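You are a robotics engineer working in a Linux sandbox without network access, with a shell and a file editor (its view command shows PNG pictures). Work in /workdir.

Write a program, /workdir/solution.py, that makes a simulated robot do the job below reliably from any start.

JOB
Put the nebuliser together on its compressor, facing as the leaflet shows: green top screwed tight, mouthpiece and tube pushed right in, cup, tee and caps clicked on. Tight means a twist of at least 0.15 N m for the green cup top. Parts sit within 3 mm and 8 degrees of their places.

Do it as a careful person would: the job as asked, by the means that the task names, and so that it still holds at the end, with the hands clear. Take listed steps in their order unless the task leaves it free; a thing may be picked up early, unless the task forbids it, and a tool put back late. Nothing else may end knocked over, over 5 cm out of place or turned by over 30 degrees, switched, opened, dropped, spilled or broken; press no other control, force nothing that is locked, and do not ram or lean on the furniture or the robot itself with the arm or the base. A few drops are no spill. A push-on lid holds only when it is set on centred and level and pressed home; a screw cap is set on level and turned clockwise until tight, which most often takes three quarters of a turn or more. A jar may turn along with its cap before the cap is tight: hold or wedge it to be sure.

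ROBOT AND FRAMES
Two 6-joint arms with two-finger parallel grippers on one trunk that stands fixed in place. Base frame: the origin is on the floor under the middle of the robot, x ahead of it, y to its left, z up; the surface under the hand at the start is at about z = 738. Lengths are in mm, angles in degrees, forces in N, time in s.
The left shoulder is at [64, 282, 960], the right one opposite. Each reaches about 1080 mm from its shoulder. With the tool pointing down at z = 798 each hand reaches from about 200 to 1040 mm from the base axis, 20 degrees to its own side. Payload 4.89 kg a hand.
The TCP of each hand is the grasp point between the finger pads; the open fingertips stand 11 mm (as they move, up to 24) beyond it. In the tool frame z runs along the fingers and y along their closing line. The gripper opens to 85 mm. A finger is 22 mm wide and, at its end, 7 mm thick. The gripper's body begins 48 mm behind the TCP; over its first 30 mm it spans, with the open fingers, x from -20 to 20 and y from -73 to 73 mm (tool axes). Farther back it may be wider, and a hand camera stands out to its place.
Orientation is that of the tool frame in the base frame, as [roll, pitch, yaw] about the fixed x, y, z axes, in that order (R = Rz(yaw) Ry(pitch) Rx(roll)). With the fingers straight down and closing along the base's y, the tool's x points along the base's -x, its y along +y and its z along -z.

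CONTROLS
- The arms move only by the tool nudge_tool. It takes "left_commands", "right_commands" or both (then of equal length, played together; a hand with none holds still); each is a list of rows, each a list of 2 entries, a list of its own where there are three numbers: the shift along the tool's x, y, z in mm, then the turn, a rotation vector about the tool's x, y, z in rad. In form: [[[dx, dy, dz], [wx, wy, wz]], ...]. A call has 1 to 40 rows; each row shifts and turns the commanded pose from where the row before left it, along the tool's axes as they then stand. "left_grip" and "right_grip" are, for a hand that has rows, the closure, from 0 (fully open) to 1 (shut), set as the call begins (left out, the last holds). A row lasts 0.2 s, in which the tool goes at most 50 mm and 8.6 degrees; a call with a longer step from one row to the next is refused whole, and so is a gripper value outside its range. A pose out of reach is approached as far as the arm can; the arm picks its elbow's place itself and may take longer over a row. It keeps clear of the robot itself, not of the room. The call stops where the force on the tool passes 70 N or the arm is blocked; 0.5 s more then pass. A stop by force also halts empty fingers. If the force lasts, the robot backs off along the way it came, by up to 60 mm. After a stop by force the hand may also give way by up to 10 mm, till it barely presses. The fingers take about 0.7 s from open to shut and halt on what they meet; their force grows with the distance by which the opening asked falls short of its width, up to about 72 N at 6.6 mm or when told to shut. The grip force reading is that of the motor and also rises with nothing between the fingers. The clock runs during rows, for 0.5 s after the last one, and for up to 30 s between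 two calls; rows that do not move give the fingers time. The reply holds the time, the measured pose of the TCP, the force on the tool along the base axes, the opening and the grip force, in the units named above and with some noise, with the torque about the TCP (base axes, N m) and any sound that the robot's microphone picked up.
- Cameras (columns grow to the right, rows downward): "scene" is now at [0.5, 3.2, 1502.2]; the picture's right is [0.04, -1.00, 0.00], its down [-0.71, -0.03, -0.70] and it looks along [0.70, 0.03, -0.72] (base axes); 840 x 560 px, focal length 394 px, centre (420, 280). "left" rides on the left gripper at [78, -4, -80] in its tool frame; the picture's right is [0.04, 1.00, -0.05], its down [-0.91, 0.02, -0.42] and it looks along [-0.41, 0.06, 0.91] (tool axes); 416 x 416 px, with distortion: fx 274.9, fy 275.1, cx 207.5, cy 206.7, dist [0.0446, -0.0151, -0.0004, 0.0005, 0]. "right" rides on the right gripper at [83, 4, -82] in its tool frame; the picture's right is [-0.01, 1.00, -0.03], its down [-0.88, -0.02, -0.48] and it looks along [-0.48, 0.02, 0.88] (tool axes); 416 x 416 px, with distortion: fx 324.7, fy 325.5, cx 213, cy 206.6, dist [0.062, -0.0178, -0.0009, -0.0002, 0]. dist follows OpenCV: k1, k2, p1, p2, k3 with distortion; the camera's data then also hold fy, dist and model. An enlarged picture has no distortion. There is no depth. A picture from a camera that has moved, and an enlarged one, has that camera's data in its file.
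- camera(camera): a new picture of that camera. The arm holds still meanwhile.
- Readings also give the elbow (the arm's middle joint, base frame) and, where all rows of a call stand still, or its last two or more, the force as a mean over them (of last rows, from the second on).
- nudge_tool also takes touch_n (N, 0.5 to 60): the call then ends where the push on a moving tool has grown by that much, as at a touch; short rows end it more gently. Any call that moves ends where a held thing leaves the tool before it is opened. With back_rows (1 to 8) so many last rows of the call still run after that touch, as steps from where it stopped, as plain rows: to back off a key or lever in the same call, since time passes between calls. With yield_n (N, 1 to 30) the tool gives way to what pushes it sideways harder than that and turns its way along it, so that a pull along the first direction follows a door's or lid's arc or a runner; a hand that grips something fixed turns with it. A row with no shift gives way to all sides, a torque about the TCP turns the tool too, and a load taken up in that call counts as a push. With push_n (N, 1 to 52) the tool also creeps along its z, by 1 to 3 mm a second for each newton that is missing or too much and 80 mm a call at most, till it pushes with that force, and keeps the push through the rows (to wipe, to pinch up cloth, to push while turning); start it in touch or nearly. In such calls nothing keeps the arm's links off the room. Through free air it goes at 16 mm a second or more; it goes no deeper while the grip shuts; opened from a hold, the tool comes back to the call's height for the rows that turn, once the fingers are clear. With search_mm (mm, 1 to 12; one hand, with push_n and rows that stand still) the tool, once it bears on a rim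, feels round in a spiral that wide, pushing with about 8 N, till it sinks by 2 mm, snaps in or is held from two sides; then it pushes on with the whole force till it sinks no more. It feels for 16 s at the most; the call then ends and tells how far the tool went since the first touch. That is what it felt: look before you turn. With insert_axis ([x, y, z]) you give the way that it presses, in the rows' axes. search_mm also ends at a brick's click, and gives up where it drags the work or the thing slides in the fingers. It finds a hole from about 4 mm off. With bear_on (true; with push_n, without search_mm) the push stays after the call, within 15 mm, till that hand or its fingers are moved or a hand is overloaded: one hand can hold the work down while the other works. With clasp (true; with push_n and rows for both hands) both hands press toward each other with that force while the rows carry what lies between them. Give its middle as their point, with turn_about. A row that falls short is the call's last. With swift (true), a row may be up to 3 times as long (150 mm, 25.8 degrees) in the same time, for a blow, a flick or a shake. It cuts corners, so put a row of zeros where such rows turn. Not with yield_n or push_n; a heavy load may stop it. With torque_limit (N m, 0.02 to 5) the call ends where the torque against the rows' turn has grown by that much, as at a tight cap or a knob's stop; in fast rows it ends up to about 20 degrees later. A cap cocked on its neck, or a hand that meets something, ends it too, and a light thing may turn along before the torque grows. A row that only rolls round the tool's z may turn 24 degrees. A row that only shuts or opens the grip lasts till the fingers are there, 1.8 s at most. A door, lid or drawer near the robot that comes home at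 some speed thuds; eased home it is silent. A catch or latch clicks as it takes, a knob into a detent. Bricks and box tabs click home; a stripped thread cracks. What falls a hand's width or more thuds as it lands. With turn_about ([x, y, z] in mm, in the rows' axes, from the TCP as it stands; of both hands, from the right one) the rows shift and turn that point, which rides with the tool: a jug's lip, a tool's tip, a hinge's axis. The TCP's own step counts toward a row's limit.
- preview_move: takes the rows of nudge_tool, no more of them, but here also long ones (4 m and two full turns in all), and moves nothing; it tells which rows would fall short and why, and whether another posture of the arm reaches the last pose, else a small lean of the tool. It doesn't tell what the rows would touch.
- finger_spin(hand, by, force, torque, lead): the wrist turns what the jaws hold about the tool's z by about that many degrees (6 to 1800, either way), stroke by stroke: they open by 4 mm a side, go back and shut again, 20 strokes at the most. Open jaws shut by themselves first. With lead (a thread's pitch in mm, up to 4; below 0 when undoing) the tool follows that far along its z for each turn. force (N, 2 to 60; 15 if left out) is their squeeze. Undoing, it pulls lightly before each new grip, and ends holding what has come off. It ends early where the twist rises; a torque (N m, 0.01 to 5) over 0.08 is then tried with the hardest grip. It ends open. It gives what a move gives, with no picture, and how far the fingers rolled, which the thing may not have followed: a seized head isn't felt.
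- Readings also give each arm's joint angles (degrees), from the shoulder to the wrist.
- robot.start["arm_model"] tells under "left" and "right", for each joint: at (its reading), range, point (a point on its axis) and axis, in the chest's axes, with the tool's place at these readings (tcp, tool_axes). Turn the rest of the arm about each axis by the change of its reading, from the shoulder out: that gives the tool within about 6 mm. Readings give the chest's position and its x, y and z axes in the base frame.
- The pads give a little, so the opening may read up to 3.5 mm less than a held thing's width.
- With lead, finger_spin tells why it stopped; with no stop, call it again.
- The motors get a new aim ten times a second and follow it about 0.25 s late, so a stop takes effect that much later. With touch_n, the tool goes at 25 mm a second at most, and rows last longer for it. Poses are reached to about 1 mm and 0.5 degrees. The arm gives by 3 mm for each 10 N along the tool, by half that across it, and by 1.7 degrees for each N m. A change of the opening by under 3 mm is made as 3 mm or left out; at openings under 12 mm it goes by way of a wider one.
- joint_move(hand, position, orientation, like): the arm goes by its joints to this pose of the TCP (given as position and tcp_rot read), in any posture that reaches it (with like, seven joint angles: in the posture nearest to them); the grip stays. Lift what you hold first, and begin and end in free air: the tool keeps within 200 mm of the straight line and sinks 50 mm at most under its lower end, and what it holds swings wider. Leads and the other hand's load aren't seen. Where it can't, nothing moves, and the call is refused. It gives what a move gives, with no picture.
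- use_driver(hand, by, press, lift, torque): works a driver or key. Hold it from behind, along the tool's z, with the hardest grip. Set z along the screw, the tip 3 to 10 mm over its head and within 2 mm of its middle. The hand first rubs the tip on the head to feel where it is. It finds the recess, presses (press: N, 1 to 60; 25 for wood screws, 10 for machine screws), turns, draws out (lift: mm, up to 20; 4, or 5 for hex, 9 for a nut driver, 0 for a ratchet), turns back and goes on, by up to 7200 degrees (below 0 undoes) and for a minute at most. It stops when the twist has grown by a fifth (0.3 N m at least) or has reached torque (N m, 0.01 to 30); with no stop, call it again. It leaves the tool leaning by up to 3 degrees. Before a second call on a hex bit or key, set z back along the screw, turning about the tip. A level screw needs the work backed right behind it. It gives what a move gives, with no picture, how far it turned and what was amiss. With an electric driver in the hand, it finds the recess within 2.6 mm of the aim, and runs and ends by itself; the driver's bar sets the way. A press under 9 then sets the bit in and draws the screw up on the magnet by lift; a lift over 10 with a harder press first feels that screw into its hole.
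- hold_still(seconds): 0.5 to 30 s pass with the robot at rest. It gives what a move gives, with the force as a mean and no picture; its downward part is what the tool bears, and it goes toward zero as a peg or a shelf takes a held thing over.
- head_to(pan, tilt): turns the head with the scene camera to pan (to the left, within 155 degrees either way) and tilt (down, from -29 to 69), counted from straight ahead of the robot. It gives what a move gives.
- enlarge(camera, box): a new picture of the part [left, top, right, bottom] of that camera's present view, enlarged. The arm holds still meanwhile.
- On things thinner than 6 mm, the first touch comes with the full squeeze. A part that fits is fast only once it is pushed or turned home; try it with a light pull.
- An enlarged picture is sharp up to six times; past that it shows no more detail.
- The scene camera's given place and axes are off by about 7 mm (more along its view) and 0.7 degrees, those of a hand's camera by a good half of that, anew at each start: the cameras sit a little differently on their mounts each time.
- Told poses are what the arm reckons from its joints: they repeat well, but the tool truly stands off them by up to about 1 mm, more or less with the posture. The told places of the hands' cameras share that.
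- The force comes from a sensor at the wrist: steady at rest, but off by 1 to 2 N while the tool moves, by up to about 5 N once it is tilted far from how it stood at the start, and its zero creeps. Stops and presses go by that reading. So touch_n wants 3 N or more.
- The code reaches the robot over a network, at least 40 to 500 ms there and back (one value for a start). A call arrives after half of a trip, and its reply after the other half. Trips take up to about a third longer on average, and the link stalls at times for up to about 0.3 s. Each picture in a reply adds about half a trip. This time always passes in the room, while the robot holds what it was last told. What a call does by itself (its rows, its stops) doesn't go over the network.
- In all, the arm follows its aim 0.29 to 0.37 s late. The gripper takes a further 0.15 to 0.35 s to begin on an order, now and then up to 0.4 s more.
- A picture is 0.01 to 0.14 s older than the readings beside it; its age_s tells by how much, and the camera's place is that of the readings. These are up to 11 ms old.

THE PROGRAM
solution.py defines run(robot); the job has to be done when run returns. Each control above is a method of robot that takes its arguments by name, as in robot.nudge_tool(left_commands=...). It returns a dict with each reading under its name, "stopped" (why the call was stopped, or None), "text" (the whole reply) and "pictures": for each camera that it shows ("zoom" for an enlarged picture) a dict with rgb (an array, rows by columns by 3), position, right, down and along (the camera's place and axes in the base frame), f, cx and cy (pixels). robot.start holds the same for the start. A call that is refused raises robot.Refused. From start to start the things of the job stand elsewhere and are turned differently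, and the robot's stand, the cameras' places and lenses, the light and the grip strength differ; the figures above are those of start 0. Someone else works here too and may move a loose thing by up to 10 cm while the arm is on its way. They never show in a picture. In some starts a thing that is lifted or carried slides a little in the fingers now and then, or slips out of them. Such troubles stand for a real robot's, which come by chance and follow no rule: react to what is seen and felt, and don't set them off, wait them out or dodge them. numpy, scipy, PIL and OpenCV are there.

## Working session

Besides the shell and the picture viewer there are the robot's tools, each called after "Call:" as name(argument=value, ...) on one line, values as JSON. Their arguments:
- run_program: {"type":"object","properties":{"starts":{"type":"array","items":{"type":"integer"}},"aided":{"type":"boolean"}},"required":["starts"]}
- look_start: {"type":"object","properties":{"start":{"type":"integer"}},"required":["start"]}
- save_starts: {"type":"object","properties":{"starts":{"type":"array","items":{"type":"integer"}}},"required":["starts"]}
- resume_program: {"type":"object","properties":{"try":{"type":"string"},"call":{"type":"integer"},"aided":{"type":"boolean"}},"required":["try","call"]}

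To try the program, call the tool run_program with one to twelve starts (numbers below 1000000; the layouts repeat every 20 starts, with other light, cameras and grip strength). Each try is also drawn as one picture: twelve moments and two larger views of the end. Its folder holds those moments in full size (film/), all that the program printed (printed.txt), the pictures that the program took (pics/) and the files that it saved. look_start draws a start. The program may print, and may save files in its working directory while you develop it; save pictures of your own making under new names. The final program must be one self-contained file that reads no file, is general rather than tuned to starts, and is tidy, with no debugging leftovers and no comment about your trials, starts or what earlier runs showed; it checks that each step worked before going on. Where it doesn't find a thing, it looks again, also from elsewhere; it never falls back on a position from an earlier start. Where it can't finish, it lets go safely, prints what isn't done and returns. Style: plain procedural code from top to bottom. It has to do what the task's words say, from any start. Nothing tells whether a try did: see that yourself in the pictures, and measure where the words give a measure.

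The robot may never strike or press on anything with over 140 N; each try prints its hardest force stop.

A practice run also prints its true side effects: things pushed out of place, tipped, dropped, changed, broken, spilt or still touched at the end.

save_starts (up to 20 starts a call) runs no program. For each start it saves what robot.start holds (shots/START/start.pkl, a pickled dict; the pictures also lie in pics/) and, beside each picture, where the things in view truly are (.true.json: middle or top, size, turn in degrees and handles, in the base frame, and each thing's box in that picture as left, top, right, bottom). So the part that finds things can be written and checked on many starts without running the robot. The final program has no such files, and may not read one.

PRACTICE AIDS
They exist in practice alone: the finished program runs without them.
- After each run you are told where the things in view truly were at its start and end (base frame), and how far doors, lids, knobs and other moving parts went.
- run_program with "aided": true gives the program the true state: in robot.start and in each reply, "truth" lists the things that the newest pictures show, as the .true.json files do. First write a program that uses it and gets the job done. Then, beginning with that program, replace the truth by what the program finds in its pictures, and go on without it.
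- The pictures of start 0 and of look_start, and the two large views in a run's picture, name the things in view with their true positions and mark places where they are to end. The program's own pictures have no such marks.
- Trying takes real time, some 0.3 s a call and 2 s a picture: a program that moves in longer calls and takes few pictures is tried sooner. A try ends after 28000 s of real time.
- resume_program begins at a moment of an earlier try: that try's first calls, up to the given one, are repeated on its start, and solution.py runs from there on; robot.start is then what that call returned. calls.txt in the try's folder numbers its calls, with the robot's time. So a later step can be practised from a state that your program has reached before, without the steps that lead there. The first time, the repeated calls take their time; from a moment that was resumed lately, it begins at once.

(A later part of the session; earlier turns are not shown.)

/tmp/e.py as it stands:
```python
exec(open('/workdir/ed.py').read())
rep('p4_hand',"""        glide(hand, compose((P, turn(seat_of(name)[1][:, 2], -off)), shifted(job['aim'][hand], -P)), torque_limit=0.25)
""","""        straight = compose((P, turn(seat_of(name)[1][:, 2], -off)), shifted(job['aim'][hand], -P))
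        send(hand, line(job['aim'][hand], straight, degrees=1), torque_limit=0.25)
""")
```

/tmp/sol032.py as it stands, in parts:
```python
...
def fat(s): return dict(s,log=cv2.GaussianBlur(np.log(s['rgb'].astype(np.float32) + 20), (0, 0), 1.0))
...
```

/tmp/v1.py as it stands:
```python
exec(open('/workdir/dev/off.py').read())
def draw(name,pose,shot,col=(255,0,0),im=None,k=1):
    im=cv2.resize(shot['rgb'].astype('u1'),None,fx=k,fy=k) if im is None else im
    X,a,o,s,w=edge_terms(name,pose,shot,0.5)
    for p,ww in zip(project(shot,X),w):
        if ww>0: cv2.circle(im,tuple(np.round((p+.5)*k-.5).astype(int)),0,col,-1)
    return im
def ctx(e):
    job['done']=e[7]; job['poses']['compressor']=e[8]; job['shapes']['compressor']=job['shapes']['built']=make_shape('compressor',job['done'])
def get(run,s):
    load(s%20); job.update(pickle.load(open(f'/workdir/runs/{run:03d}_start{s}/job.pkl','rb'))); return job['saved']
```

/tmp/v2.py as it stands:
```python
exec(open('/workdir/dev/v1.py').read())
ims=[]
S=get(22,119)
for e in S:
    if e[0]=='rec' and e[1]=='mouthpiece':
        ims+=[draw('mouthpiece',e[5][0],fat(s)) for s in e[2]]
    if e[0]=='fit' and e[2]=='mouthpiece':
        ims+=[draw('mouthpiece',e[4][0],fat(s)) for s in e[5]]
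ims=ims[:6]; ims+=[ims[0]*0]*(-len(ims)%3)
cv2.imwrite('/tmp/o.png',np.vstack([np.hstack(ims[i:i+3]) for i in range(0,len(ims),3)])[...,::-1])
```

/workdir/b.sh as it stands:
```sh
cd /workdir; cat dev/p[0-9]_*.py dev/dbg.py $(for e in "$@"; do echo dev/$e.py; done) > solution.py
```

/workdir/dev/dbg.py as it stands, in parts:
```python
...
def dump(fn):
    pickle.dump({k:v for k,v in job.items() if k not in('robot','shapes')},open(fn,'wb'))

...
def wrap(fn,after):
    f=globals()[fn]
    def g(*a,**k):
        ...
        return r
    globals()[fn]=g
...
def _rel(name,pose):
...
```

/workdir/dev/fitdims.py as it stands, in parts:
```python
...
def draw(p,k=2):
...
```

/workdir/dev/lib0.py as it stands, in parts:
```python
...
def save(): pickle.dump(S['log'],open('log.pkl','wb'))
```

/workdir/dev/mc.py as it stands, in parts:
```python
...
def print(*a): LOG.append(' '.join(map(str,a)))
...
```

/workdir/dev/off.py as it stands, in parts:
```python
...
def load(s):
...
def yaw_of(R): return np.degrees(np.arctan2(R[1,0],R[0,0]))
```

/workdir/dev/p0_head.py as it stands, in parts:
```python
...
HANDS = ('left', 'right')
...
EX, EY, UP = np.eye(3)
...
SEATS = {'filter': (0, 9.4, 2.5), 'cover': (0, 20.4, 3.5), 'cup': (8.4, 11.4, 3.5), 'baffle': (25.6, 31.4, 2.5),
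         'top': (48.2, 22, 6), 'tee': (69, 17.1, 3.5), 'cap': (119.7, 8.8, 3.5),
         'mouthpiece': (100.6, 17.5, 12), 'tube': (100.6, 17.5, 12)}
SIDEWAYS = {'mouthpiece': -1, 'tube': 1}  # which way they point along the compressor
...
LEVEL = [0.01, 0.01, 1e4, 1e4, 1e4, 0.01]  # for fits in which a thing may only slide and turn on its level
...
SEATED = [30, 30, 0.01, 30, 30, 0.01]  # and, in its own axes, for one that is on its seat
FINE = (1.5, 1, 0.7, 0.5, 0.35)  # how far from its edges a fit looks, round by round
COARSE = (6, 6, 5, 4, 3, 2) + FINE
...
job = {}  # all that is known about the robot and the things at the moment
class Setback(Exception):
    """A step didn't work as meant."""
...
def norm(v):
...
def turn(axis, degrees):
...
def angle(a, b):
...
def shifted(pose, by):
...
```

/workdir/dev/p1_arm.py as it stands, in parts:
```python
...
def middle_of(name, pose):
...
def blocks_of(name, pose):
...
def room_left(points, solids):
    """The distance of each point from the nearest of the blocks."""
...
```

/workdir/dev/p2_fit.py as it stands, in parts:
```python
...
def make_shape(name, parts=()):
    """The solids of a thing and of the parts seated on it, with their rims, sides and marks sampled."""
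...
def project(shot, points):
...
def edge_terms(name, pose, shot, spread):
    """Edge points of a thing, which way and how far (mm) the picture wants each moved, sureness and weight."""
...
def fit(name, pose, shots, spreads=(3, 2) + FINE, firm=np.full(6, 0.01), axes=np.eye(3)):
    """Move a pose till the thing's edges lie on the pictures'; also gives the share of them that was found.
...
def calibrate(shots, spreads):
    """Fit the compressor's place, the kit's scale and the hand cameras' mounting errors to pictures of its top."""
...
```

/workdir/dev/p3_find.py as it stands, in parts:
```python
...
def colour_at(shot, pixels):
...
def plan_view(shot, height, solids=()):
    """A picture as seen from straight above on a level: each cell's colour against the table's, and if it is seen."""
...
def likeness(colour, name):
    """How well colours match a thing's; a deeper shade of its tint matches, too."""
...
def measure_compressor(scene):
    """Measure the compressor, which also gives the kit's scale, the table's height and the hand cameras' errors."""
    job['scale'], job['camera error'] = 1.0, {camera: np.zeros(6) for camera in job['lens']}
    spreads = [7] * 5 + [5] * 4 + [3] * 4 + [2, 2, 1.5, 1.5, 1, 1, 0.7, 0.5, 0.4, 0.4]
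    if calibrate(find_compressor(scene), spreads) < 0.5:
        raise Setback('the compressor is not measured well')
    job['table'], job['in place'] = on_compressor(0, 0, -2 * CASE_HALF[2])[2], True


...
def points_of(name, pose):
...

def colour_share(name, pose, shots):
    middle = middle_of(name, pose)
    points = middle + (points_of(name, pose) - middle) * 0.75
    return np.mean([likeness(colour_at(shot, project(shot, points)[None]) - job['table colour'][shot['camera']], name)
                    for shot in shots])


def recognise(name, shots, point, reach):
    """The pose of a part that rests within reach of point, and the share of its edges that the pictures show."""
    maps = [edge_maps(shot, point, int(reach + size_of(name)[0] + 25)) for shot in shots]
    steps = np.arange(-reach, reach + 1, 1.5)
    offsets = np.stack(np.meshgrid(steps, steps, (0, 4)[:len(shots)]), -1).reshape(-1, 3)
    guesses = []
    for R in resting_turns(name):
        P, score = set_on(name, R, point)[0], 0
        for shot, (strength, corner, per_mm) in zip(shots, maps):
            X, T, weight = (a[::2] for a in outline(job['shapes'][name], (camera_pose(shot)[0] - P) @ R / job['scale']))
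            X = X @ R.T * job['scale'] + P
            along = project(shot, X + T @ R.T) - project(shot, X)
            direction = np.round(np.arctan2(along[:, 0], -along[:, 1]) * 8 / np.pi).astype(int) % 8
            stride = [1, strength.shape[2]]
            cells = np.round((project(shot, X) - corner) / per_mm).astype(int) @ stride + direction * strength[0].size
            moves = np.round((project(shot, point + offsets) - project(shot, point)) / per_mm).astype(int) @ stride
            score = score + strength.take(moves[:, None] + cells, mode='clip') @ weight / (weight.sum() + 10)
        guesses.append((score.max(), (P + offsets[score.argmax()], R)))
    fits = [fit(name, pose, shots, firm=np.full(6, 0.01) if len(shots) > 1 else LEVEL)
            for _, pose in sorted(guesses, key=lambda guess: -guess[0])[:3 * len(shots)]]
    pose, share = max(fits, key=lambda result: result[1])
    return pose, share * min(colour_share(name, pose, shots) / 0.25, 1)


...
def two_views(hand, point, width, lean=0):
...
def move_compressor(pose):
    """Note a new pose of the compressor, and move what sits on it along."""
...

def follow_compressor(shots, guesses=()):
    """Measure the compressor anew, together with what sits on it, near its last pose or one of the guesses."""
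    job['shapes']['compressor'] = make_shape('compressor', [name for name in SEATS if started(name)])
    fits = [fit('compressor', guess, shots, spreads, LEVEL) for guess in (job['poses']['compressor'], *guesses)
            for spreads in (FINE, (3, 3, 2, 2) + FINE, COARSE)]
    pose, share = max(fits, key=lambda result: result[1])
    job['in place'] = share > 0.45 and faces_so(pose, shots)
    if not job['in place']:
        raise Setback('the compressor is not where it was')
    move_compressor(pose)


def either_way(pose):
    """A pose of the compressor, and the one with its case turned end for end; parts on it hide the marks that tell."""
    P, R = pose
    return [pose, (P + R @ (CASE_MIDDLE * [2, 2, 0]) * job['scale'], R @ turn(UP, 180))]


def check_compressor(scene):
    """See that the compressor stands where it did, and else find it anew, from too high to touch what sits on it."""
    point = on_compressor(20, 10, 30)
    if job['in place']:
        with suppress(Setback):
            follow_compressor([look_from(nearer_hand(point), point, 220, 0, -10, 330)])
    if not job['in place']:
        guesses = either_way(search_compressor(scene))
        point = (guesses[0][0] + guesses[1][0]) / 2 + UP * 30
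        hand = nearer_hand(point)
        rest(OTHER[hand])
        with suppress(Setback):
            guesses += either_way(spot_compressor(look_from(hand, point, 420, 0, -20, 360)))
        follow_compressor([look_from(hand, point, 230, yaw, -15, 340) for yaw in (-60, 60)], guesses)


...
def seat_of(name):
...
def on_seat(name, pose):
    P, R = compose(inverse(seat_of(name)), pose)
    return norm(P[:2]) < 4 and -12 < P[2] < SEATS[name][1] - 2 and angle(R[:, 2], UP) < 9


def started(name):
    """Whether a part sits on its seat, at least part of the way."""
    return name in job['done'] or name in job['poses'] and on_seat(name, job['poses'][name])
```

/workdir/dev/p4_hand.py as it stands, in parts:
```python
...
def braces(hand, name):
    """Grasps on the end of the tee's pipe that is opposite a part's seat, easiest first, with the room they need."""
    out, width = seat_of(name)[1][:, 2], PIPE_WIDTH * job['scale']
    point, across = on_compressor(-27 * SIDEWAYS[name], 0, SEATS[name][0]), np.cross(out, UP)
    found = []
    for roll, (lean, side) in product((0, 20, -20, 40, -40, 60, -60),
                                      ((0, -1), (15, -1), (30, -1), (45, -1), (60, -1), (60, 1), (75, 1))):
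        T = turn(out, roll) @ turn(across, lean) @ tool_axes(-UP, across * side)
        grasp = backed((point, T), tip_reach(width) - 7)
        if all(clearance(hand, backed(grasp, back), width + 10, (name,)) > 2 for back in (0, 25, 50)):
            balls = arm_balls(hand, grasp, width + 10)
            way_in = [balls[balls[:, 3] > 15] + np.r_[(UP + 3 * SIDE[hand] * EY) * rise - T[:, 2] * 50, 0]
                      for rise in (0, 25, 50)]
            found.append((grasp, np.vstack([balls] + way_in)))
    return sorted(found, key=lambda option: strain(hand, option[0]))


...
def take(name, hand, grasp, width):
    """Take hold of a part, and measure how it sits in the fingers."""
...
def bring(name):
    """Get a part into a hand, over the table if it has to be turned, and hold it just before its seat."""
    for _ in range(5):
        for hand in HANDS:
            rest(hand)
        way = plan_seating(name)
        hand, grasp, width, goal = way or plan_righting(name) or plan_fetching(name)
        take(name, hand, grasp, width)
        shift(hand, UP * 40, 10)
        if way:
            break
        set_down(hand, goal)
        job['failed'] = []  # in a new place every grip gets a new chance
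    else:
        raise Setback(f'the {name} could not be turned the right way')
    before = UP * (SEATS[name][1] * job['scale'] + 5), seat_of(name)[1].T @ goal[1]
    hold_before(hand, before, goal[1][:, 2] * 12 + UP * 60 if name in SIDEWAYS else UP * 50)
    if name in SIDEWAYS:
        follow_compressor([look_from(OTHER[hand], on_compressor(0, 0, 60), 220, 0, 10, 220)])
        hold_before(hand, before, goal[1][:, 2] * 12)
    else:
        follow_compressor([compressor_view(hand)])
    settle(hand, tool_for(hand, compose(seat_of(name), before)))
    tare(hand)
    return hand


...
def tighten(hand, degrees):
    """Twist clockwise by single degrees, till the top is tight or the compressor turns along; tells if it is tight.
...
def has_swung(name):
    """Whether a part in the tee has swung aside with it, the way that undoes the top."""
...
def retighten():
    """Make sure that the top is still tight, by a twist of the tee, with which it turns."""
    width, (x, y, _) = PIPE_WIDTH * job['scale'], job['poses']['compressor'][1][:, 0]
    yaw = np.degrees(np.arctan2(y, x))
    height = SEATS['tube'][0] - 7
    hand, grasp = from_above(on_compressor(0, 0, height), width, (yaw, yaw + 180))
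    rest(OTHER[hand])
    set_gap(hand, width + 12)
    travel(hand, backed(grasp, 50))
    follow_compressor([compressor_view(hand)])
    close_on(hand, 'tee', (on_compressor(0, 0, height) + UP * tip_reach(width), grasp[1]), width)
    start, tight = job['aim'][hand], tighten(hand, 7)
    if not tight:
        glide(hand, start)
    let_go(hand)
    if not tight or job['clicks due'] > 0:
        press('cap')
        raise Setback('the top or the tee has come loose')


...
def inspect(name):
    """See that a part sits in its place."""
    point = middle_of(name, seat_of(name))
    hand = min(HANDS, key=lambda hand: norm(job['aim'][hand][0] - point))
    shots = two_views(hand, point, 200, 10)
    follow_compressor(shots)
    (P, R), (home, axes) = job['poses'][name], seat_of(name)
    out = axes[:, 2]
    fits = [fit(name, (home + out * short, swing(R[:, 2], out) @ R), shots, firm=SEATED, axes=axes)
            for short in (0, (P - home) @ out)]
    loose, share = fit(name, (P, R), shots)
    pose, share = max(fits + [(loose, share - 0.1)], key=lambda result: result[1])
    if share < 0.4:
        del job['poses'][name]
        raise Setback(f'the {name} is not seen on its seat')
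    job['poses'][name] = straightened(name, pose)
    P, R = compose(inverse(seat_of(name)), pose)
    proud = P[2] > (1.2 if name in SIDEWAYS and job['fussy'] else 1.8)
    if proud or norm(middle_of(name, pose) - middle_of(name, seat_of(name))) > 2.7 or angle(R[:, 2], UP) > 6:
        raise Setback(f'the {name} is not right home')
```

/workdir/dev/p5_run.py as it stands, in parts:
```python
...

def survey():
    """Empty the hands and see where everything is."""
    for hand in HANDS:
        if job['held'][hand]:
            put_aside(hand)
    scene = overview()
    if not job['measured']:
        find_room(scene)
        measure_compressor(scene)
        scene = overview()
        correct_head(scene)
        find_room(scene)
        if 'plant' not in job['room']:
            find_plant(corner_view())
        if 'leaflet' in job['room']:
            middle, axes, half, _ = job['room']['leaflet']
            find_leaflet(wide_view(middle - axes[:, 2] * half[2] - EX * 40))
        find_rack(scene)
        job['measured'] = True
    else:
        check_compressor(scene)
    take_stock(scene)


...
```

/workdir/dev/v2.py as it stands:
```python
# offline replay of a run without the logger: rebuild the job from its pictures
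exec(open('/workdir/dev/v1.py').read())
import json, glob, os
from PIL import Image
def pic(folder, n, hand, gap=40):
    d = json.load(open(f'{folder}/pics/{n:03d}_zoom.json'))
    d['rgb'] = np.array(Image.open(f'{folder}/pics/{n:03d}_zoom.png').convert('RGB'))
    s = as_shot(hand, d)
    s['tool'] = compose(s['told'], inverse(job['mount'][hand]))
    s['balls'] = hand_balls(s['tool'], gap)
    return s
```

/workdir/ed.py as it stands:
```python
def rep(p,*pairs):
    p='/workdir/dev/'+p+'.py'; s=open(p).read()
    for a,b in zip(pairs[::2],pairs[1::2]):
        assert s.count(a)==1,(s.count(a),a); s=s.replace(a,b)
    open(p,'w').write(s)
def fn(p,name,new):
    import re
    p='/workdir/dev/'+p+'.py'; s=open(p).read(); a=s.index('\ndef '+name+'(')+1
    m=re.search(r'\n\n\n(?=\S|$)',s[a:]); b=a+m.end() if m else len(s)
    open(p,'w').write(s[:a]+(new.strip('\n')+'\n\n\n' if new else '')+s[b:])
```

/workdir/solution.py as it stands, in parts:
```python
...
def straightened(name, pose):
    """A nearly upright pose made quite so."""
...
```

```bash
cd /workdir && cat > /tmp/w1.py <<'E'
exec(open('/workdir/dev/v2.py').read())
load(509)
F='/workdir/runs/049_start509'
job['table']=742
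for order in (('left','right'),):
    shots=[pic(F,n,'left',85) for n in (24,30,36,42)]+[pic(F,n,'right',85) for n in (54,60,66,72)]
    R=turn(UP,-23); job['scale']=0.96
    job['poses']['compressor']=(np.array([690,18,742+70*.96])-R@np.array([26,2,0])*.96,R)
    print(calibrate(shots,[7] * 5 + [5] * 4 + [3] * 4 + [2, 2, 1.5, 1.5, 1, 1, 0.7, 0.5, 0.4, 0.4]))
pickle.dump({k:job[k] for k in('scale','camera error','poses','table')},open('/tmp/j509.pkl','wb'))
job['done']=list(SEATS)[:-1]
for n in SEATS: job['poses'][n]=seat_of(n)
job['shapes']['built']=make_shape('compressor',job['done'])
for hand in HANDS:
    sh=[pic(F,n,hand,38) for n in (1114,1120)]
    job['shapes']['compressor']=make_shape('compressor',list(SEATS))
    fits=[fit('compressor',job['poses']['compressor'],sh,sp,LEVEL) for sp in (FINE,(3,3,2,2)+FINE,COARSE)]
    for p,s in fits:
        terms = [edge_terms('compressor', p, shot, FINE[-1]) for shot in sh]
        X, _, _, sure, weight = map(np.concatenate, zip(*terms))
        weight = weight * (norm((X - p[0])[:, :2]) > 30) * (X[:, 2] < p[0][2] + 35)
        print(hand,p[0],yaw_of(p[1]),s,sure@weight,weight.sum())
    p=max(fits,key=lambda r:r[1])[0]
    Image.fromarray(np.hstack([draw('compressor',p,s,k=2) for s in sh])).save(f'/tmp/m_{hand}.png')
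E
python3 /tmp/w1.py
```

```text
cal 0.68 0.7s 0.9544 [666.63  22.48 808.82] [ 1.13 -5.16  2.01 -0.23 -0.35 -0.26] [ 0.19 -0.52 -0.64 -0.25  0.11  0.  ]
0.6833668263271556
left [665.81  22.18 808.82] -22.619151912649848 0.2229283733934153 128.65109780291965 447.5
left [661.13  20.11 808.82] -22.37392390056183 0.2964494322659238 112.06287597190317 422.45
left [660.5   18.24 808.82] -22.678112392764163 0.2835680702873091 120.94154230383432 407.75
right [664.48  21.46 808.82] -23.35794488598943 0.32482539405547506 116.72678164458489 399.75
right [660.51  21.96 808.82] -23.186512973953604 0.5644025440869876 109.29248292108747 391.4
right [660.48  21.96 808.82] -23.186417851465272 0.5658283216993751 110.81447083382693 390.4
```

View /tmp/m_right.png

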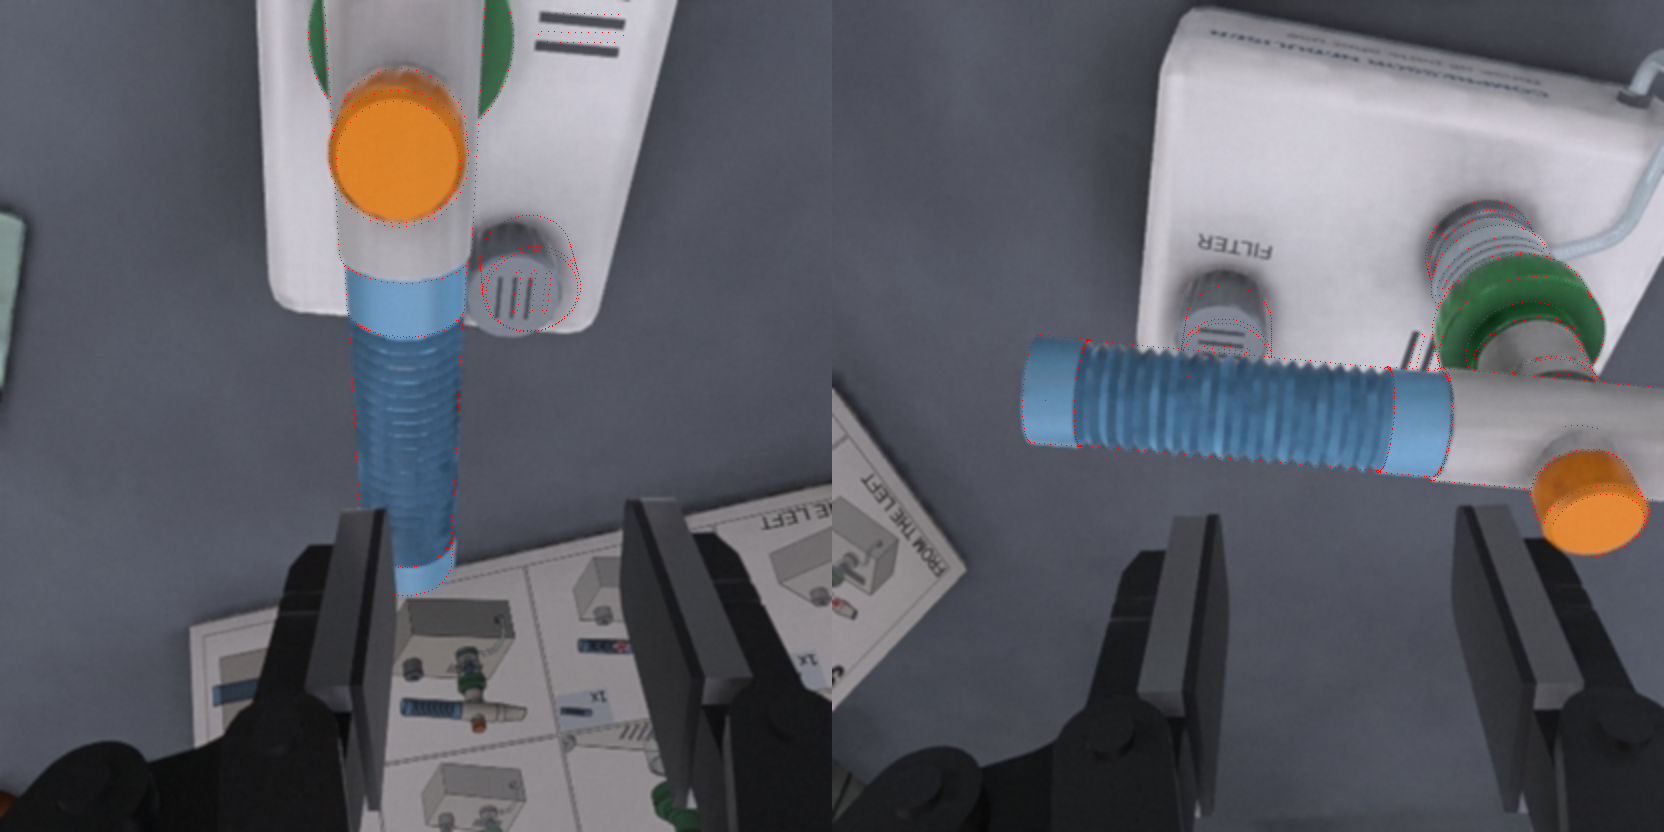

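```bash
cd /workdir && cat > /tmp/w2.py <<'E'
exec(open('/workdir/dev/v2.py').read())
load(509)
F='/workdir/runs/049_start509'
job.update(pickle.load(open('/tmp/j509.pkl','rb')))
S=list(SEATS)
for ns,upto in (((686,691),5),((809,814),6),((890,895),7),((920,),7),((993,998),8),((1027,),8),((1114,1120),9),((1140,1145),9),((1168,),9)):
    job['done']=S[:upto]
    job['shapes']['built']=make_shape('compressor',job['done'][:5])
    best=None
    for hand in HANDS:
        sh=[pic(F,n,hand,38) for n in ns]
        job['shapes']['compressor']=make_shape('compressor',S[:5])
        P,R=job['poses']['compressor']
        for d in (-4,0,4):
          for sp in (FINE,COARSE):
            p,s=fit('compressor',(P,turn(UP,d)@R),sh,sp,LEVEL)
            if best is None or s>best[0]: best=s,hand,p,sh
    s,hand,p,sh=best
    job['poses']['compressor']=p
    out=''
    for n in S[5:upto]:
        if n=='cap': continue
        q,t=max((fit(n,(p[0]+turn(UP,d)@(seat_of(n)[0]-p[0]),turn(UP,d)@seat_of(n)[1]),sh) for d in(-4,0,4)),key=lambda r:r[1])
        out+=f' | {n} {t:.2f} '+_rel(n,q)
    print(ns,hand,'%.2f'%s,p[0],'%.1f'%yaw_of(p[1]),out)
E
python3 /tmp/w2.py | grep -v '   fit'
```

```text
(686, 691) right 0.71 [666.8   22.54 808.82] -23.0 
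(809, 814) left 0.55 [666.64  22.17 808.82] -22.9  | tee 0.72 [-0.  -0.1  0.4] ax [-0.3  0. ] yaw -0.3
(890, 895) left 0.55 [666.67  22.29 808.82] -22.9  | tee 0.64 [-0.2 -0.   0.7] ax [-0.2  0.1] yaw -0.2
(920,) right 0.65 [666.52  22.85 808.82] -23.0  | tee 0.63 [0.4 0.2 0.3] ax [ 0.  -0.2] yaw -2.0
(993, 998) left 0.48 [666.49  22.09 808.83] -22.9  | tee 0.56 [-0.1 -0.   0.6] ax [-0.4 -0. ] yaw -0.3 | mouthpiece 0.69 [-0.4  1.9 -0.1] ax [-0.  -1.9] yaw -1.4
(1027,) left 0.63 [666.56  22.34 808.83] -22.8  | tee 0.49 [-3.2  0.2  1.4] ax [0.9 0.3] yaw -0.7 | mouthpiece 0.70 [ 0.3 -0.4  0.7] ax [-0.8  1. ] yaw -0.3
(1114, 1120) right 0.51 [660.28  22.17 808.83] -27.3  | tee 0.51 [-0.1 -0.4  0.4] ax [0.2 0.6] yaw 4.0 | mouthpiece 0.32 [ 3.1  7.5 -8. ] ax [ 2.5 -7.1] yaw 0.9 | tube 0.58 [1.1 0.6 0.5] ax [ 4.3 -0.4] yaw -1.1
(1140, 1145) left 0.47 [659.76  21.12 808.83] -27.3  | tee 0.55 [1.5 1.2 1.7] ax [-2.2 -1.9] yaw 4.1 | mouthpiece 0.55 [ 0.7 -0.5  0.1] ax [3.6 2. ] yaw 2.0 | tube 0.58 [1.2 0.3 0.4] ax [ 4.5 -0.6] yaw -2.3
(1168,) left 0.51 [660.05  20.73 808.83] -26.9  | tee 0.60 [ 0.3  0.5 -1.1] ax [-0.5 -0.8] yaw 3.6 | mouthpiece 0.59 [ 0.5 -0.8  0.4] ax [3.1 3.2] yaw -5.0 | tube 0.58 [ -0.1 -13.7   6.2] ax [ 5.6 12. ] yaw -0.9
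```

```bash
cd /workdir
ls runs/*/job.pkl; cat > /tmp/w3.py <<'E'
exec(open('/workdir/dev/v2.py').read())
import io, contextlib
S=list(SEATS)
res={n:[[],[]] for n in S}
for f in sorted(glob.glob('/workdir/runs/047_*/job.pkl')):
    s=int(f.split('start')[1].split('/')[0])
    saved=get(47,s)
    seen=set()
    for e in saved:
        if e[0]=='fit' and e[1]=='inspect' and (e[2],e[6]) not in seen:
            seen.add((e[2],e[6]))
            name=e[2]; sh=[fat(x) for x in e[5]]
            with contextlib.redirect_stdout(io.StringIO()):
                for k,n in enumerate(S[S.index(name):S.index(name)+2]):
                    job['done']=S[:S.index(n)]; job['poses']['compressor']=e[8]; job['shapes']['built']=make_shape('compressor',job['done'])
                    home,axes=seat_of(n); out=axes[:,2]
                    fits=[fit(n,(home+out*short,axes),sh,firm=SEATED,axes=axes) for short in (0,SEATS[n][1]/3,SEATS[n][1]*2/3)]
                    loose,share=fit(n,(home,axes),sh)
                    p,share=max(fits+[(loose,share-.1)],key=lambda r:r[1])
                    res[n][k].append('%.2f/%.2f'%(share,colour_share(n,p,sh)))
for n in S: print(n,'\n  present',*res[n][0],'\n  absent ',*res[n][1])
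E
time python3 /tmp/w3.py
```

```text
runs/011_start2/job.pkl
runs/012_start2/job.pkl
runs/016_start0/job.pkl
runs/016_start2/job.pkl
runs/016_start6/job.pkl
runs/016_start8/job.pkl
runs/027_start201/job.pkl
runs/031_start217/job.pkl
runs/045_start415/job.pkl
runs/046_start415/job.pkl
runs/047_start902/job.pkl
runs/047_start910/job.pkl
runs/047_start913/job.pkl
runs/047_start915/job.pkl
runs/047_start918/job.pkl
runs/047_start926/job.pkl
filter 
  present 0.69/0.64 0.66/0.59 0.69/0.67 0.63/0.56 0.67/0.60 0.68/0.55 
  absent 
cover 
  present 0.65/0.48 0.68/0.68 0.72/0.76 0.74/0.67 0.67/0.38 0.64/0.56 
  absent  0.23/0.07 0.21/0.20 0.19/0.19 0.17/0.11 0.17/0.22 0.20/0.07
cup 
  present 0.57/0.44 0.60/0.78 0.63/0.72 0.63/0.71 0.69/0.79 0.64/0.70 
  absent  0.15/0.15 0.24/0.24 0.17/0.30 0.29/0.03 0.25/0.16 0.18/0.22
baffle 
  present 0.63/0.23 0.69/0.43 0.72/0.43 0.67/0.22 0.72/0.41 0.72/0.28 
  absent  0.17/0.00 0.14/0.00 0.27/0.00 0.23/0.00 0.23/0.00 0.13/0.00
top 
  present 0.67/0.67 0.69/0.56 0.75/0.68 0.65/0.63 0.69/0.71 0.69/0.53 
  absent  0.23/0.00 0.21/0.00 0.32/0.00 0.23/0.00 0.22/0.00 0.24/0.00
tee 
  present 0.71/0.72 0.68/0.79 0.73/0.66 0.68/0.76 0.72/0.66 0.64/0.71 
  absent  0.20/0.11 0.23/0.10 0.33/0.21 0.25/0.12 0.19/0.08 0.27/0.18
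cap 
  present 0.72/0.67 0.70/0.66 0.76/0.70 0.74/0.80 0.76/0.87 0.67/0.65 
  absent  0.45/0.01 0.35/0.01 0.49/0.01 0.29/0.02 0.30/0.01 0.33/0.01
mouthpiece 
  present 0.74/0.66 0.69/0.87 0.75/0.90 0.74/0.61 0.76/0.59 0.78/0.80 0.78/0.78 0.77/0.52 0.76/0.64 0.77/0.69 0.69/0.81 
  absent  0.20/0.30 0.30/0.52 0.36/0.52 0.26/0.20 0.12/0.27 0.24/0.37
tube 
  present 0.76/0.53 0.73/0.55 0.72/0.74 0.74/0.75 0.66/0.78 0.66/0.64 
  absent  0.25/0.02 0.39/0.07 0.23/0.00 0.18/0.01 0.21/0.01 0.25/0.01 0.24/0.01 0.14/0.01 0.14/0.01 0.35/0.03 0.08/0.01
real	0m53.479s
user	0m51.194s
sys	0m1.832s
```

```bash
cd /workdir && cat > /tmp/w4.py <<'E'
exec(open('/workdir/dev/v2.py').read())
load(509)
F='/workdir/runs/049_start509'
job.update(pickle.load(open('/tmp/j509.pkl','rb')))
job['poses']['compressor']=(np.array([660.4,22,808.8]),turn(UP,-23.2))
tube=blocks_of('tube',seat_of('tube'))
for n in (1173,1178,1183,1191,1196,1204,1212,1220,1226,1234,1242,1250,1255,1260,1265):
    s=pic(F,n,'right',38); b=s['balls']
    print(n,s['tool'][0].round(),'gap to tube %.0f'%(room_left(b[:,:3],tube)-b[:,3]).min())
E
python3 /tmp/w4.py
```

```text
1173 [941.  67. 843.] gap to tube 115
1178 [904.  36. 843.] gap to tube 13
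1183 [ 784.   62. 1034.] gap to tube 109
1191 [771. -80. 847.] gap to tube 3
1196 [ 754. -104.  847.] gap to tube 25
1204 [ 698.  169. 1039.] gap to tube 158
1212 [ 640.  -98. 1035.] gap to tube 134
1220 [ 806.   70. 1022.] gap to tube 109
1226 [ 837.  363. 1035.] gap to tube 350
1234 [ 792. -304. 1025.] gap to tube 253
1242 [ 600.   20. 1038.] gap to tube 115
1250 [ 727. -123.  847.] gap to tube 27
1255 [ 710. -147.  846.] gap to tube 70
1260 [643. -64. 899.] gap to tube 46
1265 [665. -84. 843.] gap to tube 51
```

```bash
cd /workdir && mkdir -p keep/v4 && cp dev/p[0-9]_*.py keep/v4/ && python3 - <<'E'
exec(open('/workdir/ed.py').read())
fn('p3_find','faces_so','''
def faces_so(pose, shots, low, high):
    """Whether all that stands out from the round tower between two heights lies as this compressor pose has it."""
    terms = [edge_terms('compressor', pose, shot, FINE[-1]) for shot in shots]
    X, _, _, sure, weight = map(np.concatenate, zip(*terms))
    x, y, z = (X - pose[0]).T
    weight = weight * (np.hypot(x, y) > 30) * (z > low) * (z < high)
    return sure @ weight + 10 > (0.47 if job['fussy'] else 0.3) * weight.sum()
''')
fn('p3_find','follow_compressor','''
def follow_compressor(shots, guesses=()):
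    """Measure the compressor anew, together with what sits on it, near its last pose or one of the guesses.

    A push into the tee can swing it against the case, so from then on it will do if one of the two is followed.
    """
    job['shapes']['compressor'] = make_shape('compressor', [name for name in SEATS if started(name)])
    fits = [fit('compressor', guess, shots, spreads, LEVEL) for guess in (job['poses']['compressor'], *guesses)
            for spreads in (FINE, (3, 3, 2, 2) + FINE, COARSE)]
    pose, share = max(fits, key=lambda result: result[1])
    by_tee = started('mouthpiece') and not guesses and faces_so(pose, shots, 70, 130)
    job['in place'] = share > 0.45 and (by_tee or faces_so(pose, shots, -5, 35))
    if not job['in place']:
        raise Setback('the compressor is not where it was')
    move_compressor(pose)
''')
rep('p3_find',
"""    return norm(P[:2]) < 4 and -12 < P[2] < SEATS[name][1] - 2 and angle(R[:, 2], UP) < 9
""",
"""    in_line = norm(P[:2]) < 4 and angle(R[:, 2], UP) < (20 if name in SIDEWAYS else 9)
    return in_line and -12 < P[2] < SEATS[name][1] - 2
""",
"""    return name in job['done'] or name in job['poses'] and on_seat(name, job['poses'][name])
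""",
'''    return name in job['done'] or name in job['poses'] and on_seat(name, job['poses'][name])


def seat_views(name):
    point = middle_of(name, seat_of(name))
    return two_views(min(HANDS, key=lambda hand: norm(job['aim'][hand][0] - point)), point, 200, 10)


def check_seat(name):
    """Measure a part anew that was left on its seat, or look there for one that has got lost."""
    home, axes = seat_of(name)
    _, R = job['poses'].setdefault(name, (home, axes))
    shots = seat_views(name)
    fits = [fit(name, (home + axes[:, 2] * short, R), shots, spreads)
            for short in np.arange(0, SEATS[name][1], 5) for spreads in (FINE, COARSE)]
    job['poses'][name], share = max(fits, key=lambda result: result[1])
    if share < 0.53 or colour_share(name, job['poses'][name], shots) < 0.1:
        del job['poses'][name]
''')
rep('p4_hand',
"""    point = middle_of(name, seat_of(name))
    hand = min(HANDS, key=lambda hand: norm(job['aim'][hand][0] - point))
    shots = two_views(hand, point, 200, 10)
""","""    shots = seat_views(name)
""",
"tighten(hand, 7)","tighten(hand, 14)")
rep('p5_run',
"def survey():","def survey(step):",
"""        check_compressor(scene)
""","""        check_compressor(scene)
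        if step in SEATS and (started(step) or step not in job['poses']):
            check_seat(step)
""",
"                survey()","                survey(step)")
E
cat > /tmp/w3.py <<'E'
exec(open('/workdir/dev/v2.py').read())
import io, contextlib
from multiprocessing import Pool
S=list(SEATS)
def one(f):
    res=[]
    s=int(f.split('start')[1].split('/')[0])
    saved=get(47,s)
    seen=set(); rng=np.random.default_rng(s)
    cases=[]
    for e in saved:
        if e[0]=='cal': cal=[fat(x) for x in e[1]]
        if e[0]=='fit' and e[1]=='inspect' and (e[2],e[6]) not in seen:
            seen.add((e[2],e[6]))
            name=e[2]; sh=[fat(x) for x in e[5]]
            if name=='filter': cases+=[('filter',1,cal[1:3],e[8]),('filter',1,cal[5:7],e[8])]
            cases+=[(n,k,sh,e[8]) for k,n in enumerate(S[S.index(name):S.index(name)+2])]
    for n,k,sh,c in cases:
        with contextlib.redirect_stdout(io.StringIO()):
            job['done']=S[:S.index(n)]; job['poses']['compressor']=shifted(c,rng.normal(0,.6,3)*[1,1,0]); job['shapes']['built']=make_shape('compressor',job['done'])
            home,axes=seat_of(n)
            fits = [fit(n, (home + axes[:, 2] * short, axes), sh, spreads) for short in np.arange(0, SEATS[n][1], 5) for spreads in (FINE, COARSE)]
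            p,share=max(fits,key=lambda r:r[1])
            res.append((n,k,'%.2f/%.2f%s'%(share,colour_share(n,p,sh),'*' if on_seat(n,p) else '')))
    return res
R=sum(Pool(3).map(one,sorted(glob.glob('/workdir/runs/047_*/job.pkl'))),[])
for n in S: print(n,'\n  present',*[r[2] for r in R if r[:2]==(n,0)],'\n  absent ',*[r[2] for r in R if r[:2]==(n,1)])
E
nproc; time OMP_NUM_THREADS=1 python3 /tmp/w3.py
```

```text
2
filter 
  present 0.69/0.64* 0.66/0.60* 0.70/0.68* 0.62/0.56* 0.67/0.60* 0.68/0.55* 
  absent  0.50/0.07 0.59/0.09 0.47/0.02* 0.46/0.03 0.58/0.04 0.54/0.03 0.59/0.03 0.52/0.02 0.56/0.03 0.56/0.03 0.63/0.03 0.58/0.07
cover 
  present 0.65/0.48* 0.68/0.68* 0.73/0.76* 0.74/0.67* 0.68/0.38* 0.64/0.56* 
  absent  0.33/0.08 0.24/0.14 0.30/0.26 0.26/0.12 0.24/0.22 0.31/0.12
cup 
  present 0.57/0.44* 0.60/0.78* 0.63/0.73* 0.62/0.71* 0.68/0.79* 0.64/0.70* 
  absent  0.31/0.11 0.23/0.23 0.35/0.32 0.47/0.00 0.35/0.16* 0.25/0.24*
baffle 
  present 0.64/0.23* 0.72/0.43* 0.72/0.42* 0.67/0.22* 0.72/0.41* 0.72/0.28* 
  absent  0.21/0.00 0.19/0.00 0.40/0.00 0.27/0.00* 0.33/0.00 0.29/0.00
top 
  present 0.67/0.67* 0.69/0.56* 0.75/0.68* 0.65/0.62* 0.69/0.71* 0.70/0.53* 
  absent  0.29/0.01 0.29/0.00 0.35/0.00 0.34/0.00 0.28/0.00 0.34/0.00
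tee 
  present 0.71/0.72* 0.67/0.79* 0.73/0.66* 0.68/0.76* 0.72/0.66* 0.65/0.71* 
  absent  0.22/0.12 0.27/0.10 0.33/0.24* 0.33/0.11 0.22/0.07* 0.32/0.13
cap 
  present 0.72/0.67* 0.71/0.66* 0.76/0.71* 0.74/0.80* 0.76/0.87* 0.68/0.64* 
  absent  0.55/0.01 0.40/0.01 0.53/0.01* 0.39/0.02 0.39/0.01* 0.34/0.01*
mouthpiece 
  present 0.76/0.66* 0.63/0.87* 0.76/0.89* 0.75/0.61* 0.78/0.59* 0.76/0.81* 0.79/0.78* 0.77/0.53* 0.78/0.64* 0.78/0.69* 0.71/0.82* 
  absent  0.30/0.22 0.34/0.49 0.46/0.54 0.33/0.10 0.31/0.16 0.36/0.51
tube 
  present 0.77/0.53* 0.73/0.55* 0.73/0.73* 0.74/0.75* 0.66/0.78* 0.72/0.63* 
  absent  0.50/0.02 0.48/0.08 0.40/0.00 0.39/0.01 0.41/0.01 0.39/0.01 0.45/0.01* 0.40/0.01 0.42/0.01 0.35/0.03* 0.40/0.01
real	1m7.425s
user	1m57.030s
sys	0m3.273s
```

```bash
cd /workdir && python3 - <<'E'
exec(open('/workdir/ed.py').read())
fn('p3_find','colour_share','''
def colour_share(name, pose, shots):
    """From 0 to 1, whether the pictures have enough of a part's colour where this pose puts it."""
    middle = middle_of(name, pose)
    points = middle + (points_of(name, pose) - middle) * 0.75
    colours = [colour_at(shot, project(shot, points)[None]) - job['table colour'][shot['camera']] for shot in shots]
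    return min(4 * likeness(np.array(colours), name).mean(), 1)
''')
rep('p3_find',"share * min(colour_share(name, pose, shots) / 0.25, 1)","share * colour_share(name, pose, shots)",
"    if share < 0.53 or colour_share(name, job['poses'][name], shots) < 0.1:",
"    if share * colour_share(name, job['poses'][name], shots) < (0.45 if started(name) else 0.6):")
E
cat > /tmp/w5.py <<'E'
exec(open('/workdir/dev/v2.py').read())
load(509)
F='/workdir/runs/049_start509'
job.update(pickle.load(open('/tmp/j509.pkl','rb')))
S=list(SEATS)
for h,n in (('left',21),('right',51)): plan_view(pic(F,n,h,85),70)
c0=job['poses']['compressor']
job['done']=S[:8]; job['shapes']['built']=make_shape('compressor',job['done'])
def reset(c):
    job['poses']['compressor']=c
    for n in S: job['poses'][n]=seat_of(n)
def tr(tag,shots,g=()):
    try: follow_compressor(shots,g); print(tag,'ok',job['poses']['compressor'][0],'%.1f'%yaw_of(job['poses']['compressor'][1]))
    except Setback as e: print(tag,e)
sh=[pic(F,n,'right',38) for n in (1114,1120)]
reset(c0); tr('inspect',sh)
reset(c0); tr('high one',[pic(F,1168,'left',38)])
case=(np.array([660,21.5,808.8]),turn(UP,-27.3))
reset(case); tr('inspect from case',sh)
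seat_views=lambda name: sh
for lost in (0,1):
    reset(case)
    if lost: del job['poses']['tube']
    check_seat('tube'); print('seat',_rel('tube',job['poses']['tube']),started('tube'),has_swung('tube'))
# wrong turns about the tower must still be refused
for d in (10,15,20,30,60,90,180,-15,-20,-30,-90):
    for tag,shots in (('inspect',sh),('high',[pic(F,1168,'left',38)])):
        reset((case[0],turn(UP,-23.2+d))); tr(f'turned {d} {tag}',shots)
E
OMP_NUM_THREADS=1 python3 /tmp/w5.py | grep -v '   fit'
```

```text
inspect ok [660.48  21.96 808.82] -23.2
high one ok [660.62  20.59 808.82] -25.9
inspect from case ok [660.5   21.97 808.8 ] -23.3
seat [1.7 0.6 0.3] ax [ 4.4 -0.3] yaw -6.6 True True
seat [1.7 0.6 0.3] ax [ 4.4 -0.3] yaw -6.6 True True
turned 10 inspect ok [660.38  21.98 808.8 ] -23.0
turned 10 high ok [660.11  21.09 808.8 ] -23.2
turned 15 inspect the compressor is not where it was
turned 15 high the compressor is not where it was
turned 20 inspect the compressor is not where it was
turned 20 high the compressor is not where it was
turned 30 inspect the compressor is not where it was
turned 30 high the compressor is not where it was
turned 60 inspect the compressor is not where it was
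turned 60 high the compressor is not where it was
turned 90 inspect the compressor is not where it was
turned 90 high the compressor is not where it was
turned 180 inspect ok [660.1   22.08 808.8 ] 157.4
turned 180 high the compressor is not where it was
turned -15 inspect the compressor is not where it was
turned -15 high the compressor is not where it was
turned -20 inspect the compressor is not where it was
turned -20 high the compressor is not where it was
turned -30 inspect the compressor is not where it was
turned -30 high the compressor is not where it was
turned -90 inspect the compressor is not where it was
turned -90 high the compressor is not where it was
```

```bash
cd /workdir && python3 - <<'E'
exec(open('/workdir/ed.py').read())
rep('p3_find',"""    job['poses'][name], share = max(fits, key=lambda result: result[1])
    if share * colour_share(name, job['poses'][name], shots) < (0.45 if started(name) else 0.6):
""","""    pose, share = max(fits, key=lambda result: result[1])
    job['poses'][name] = straightened(name, pose)
    if share * colour_share(name, pose, shots) < (0.45 if started(name) else 0.6):
""")
E
cat > dev/e30.py <<'E'

FORGOT=set()
_bring,_inspect=bring,inspect
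def forget(tag,name):
    if (tag,name) not in FORGOT:
        FORGOT.add((tag,name)); del job['poses'][name]; job['trying']=[]
        raise Setback('TEST forgot on the '+tag)
def bring(name):
    forget('table',name); return _bring(name)
def inspect(name):
    forget('seat',name); return _inspect(name)
wrap('check_seat',lambda r,t,n:print(n+': check_seat',_rel(n,job['poses'][n]) if n in job['poses'] else 'empty'))
E
sh b.sh e30; python3 -c "import ast;ast.parse(open('/workdir/solution.py').read())"
```

```text
(no output)
```

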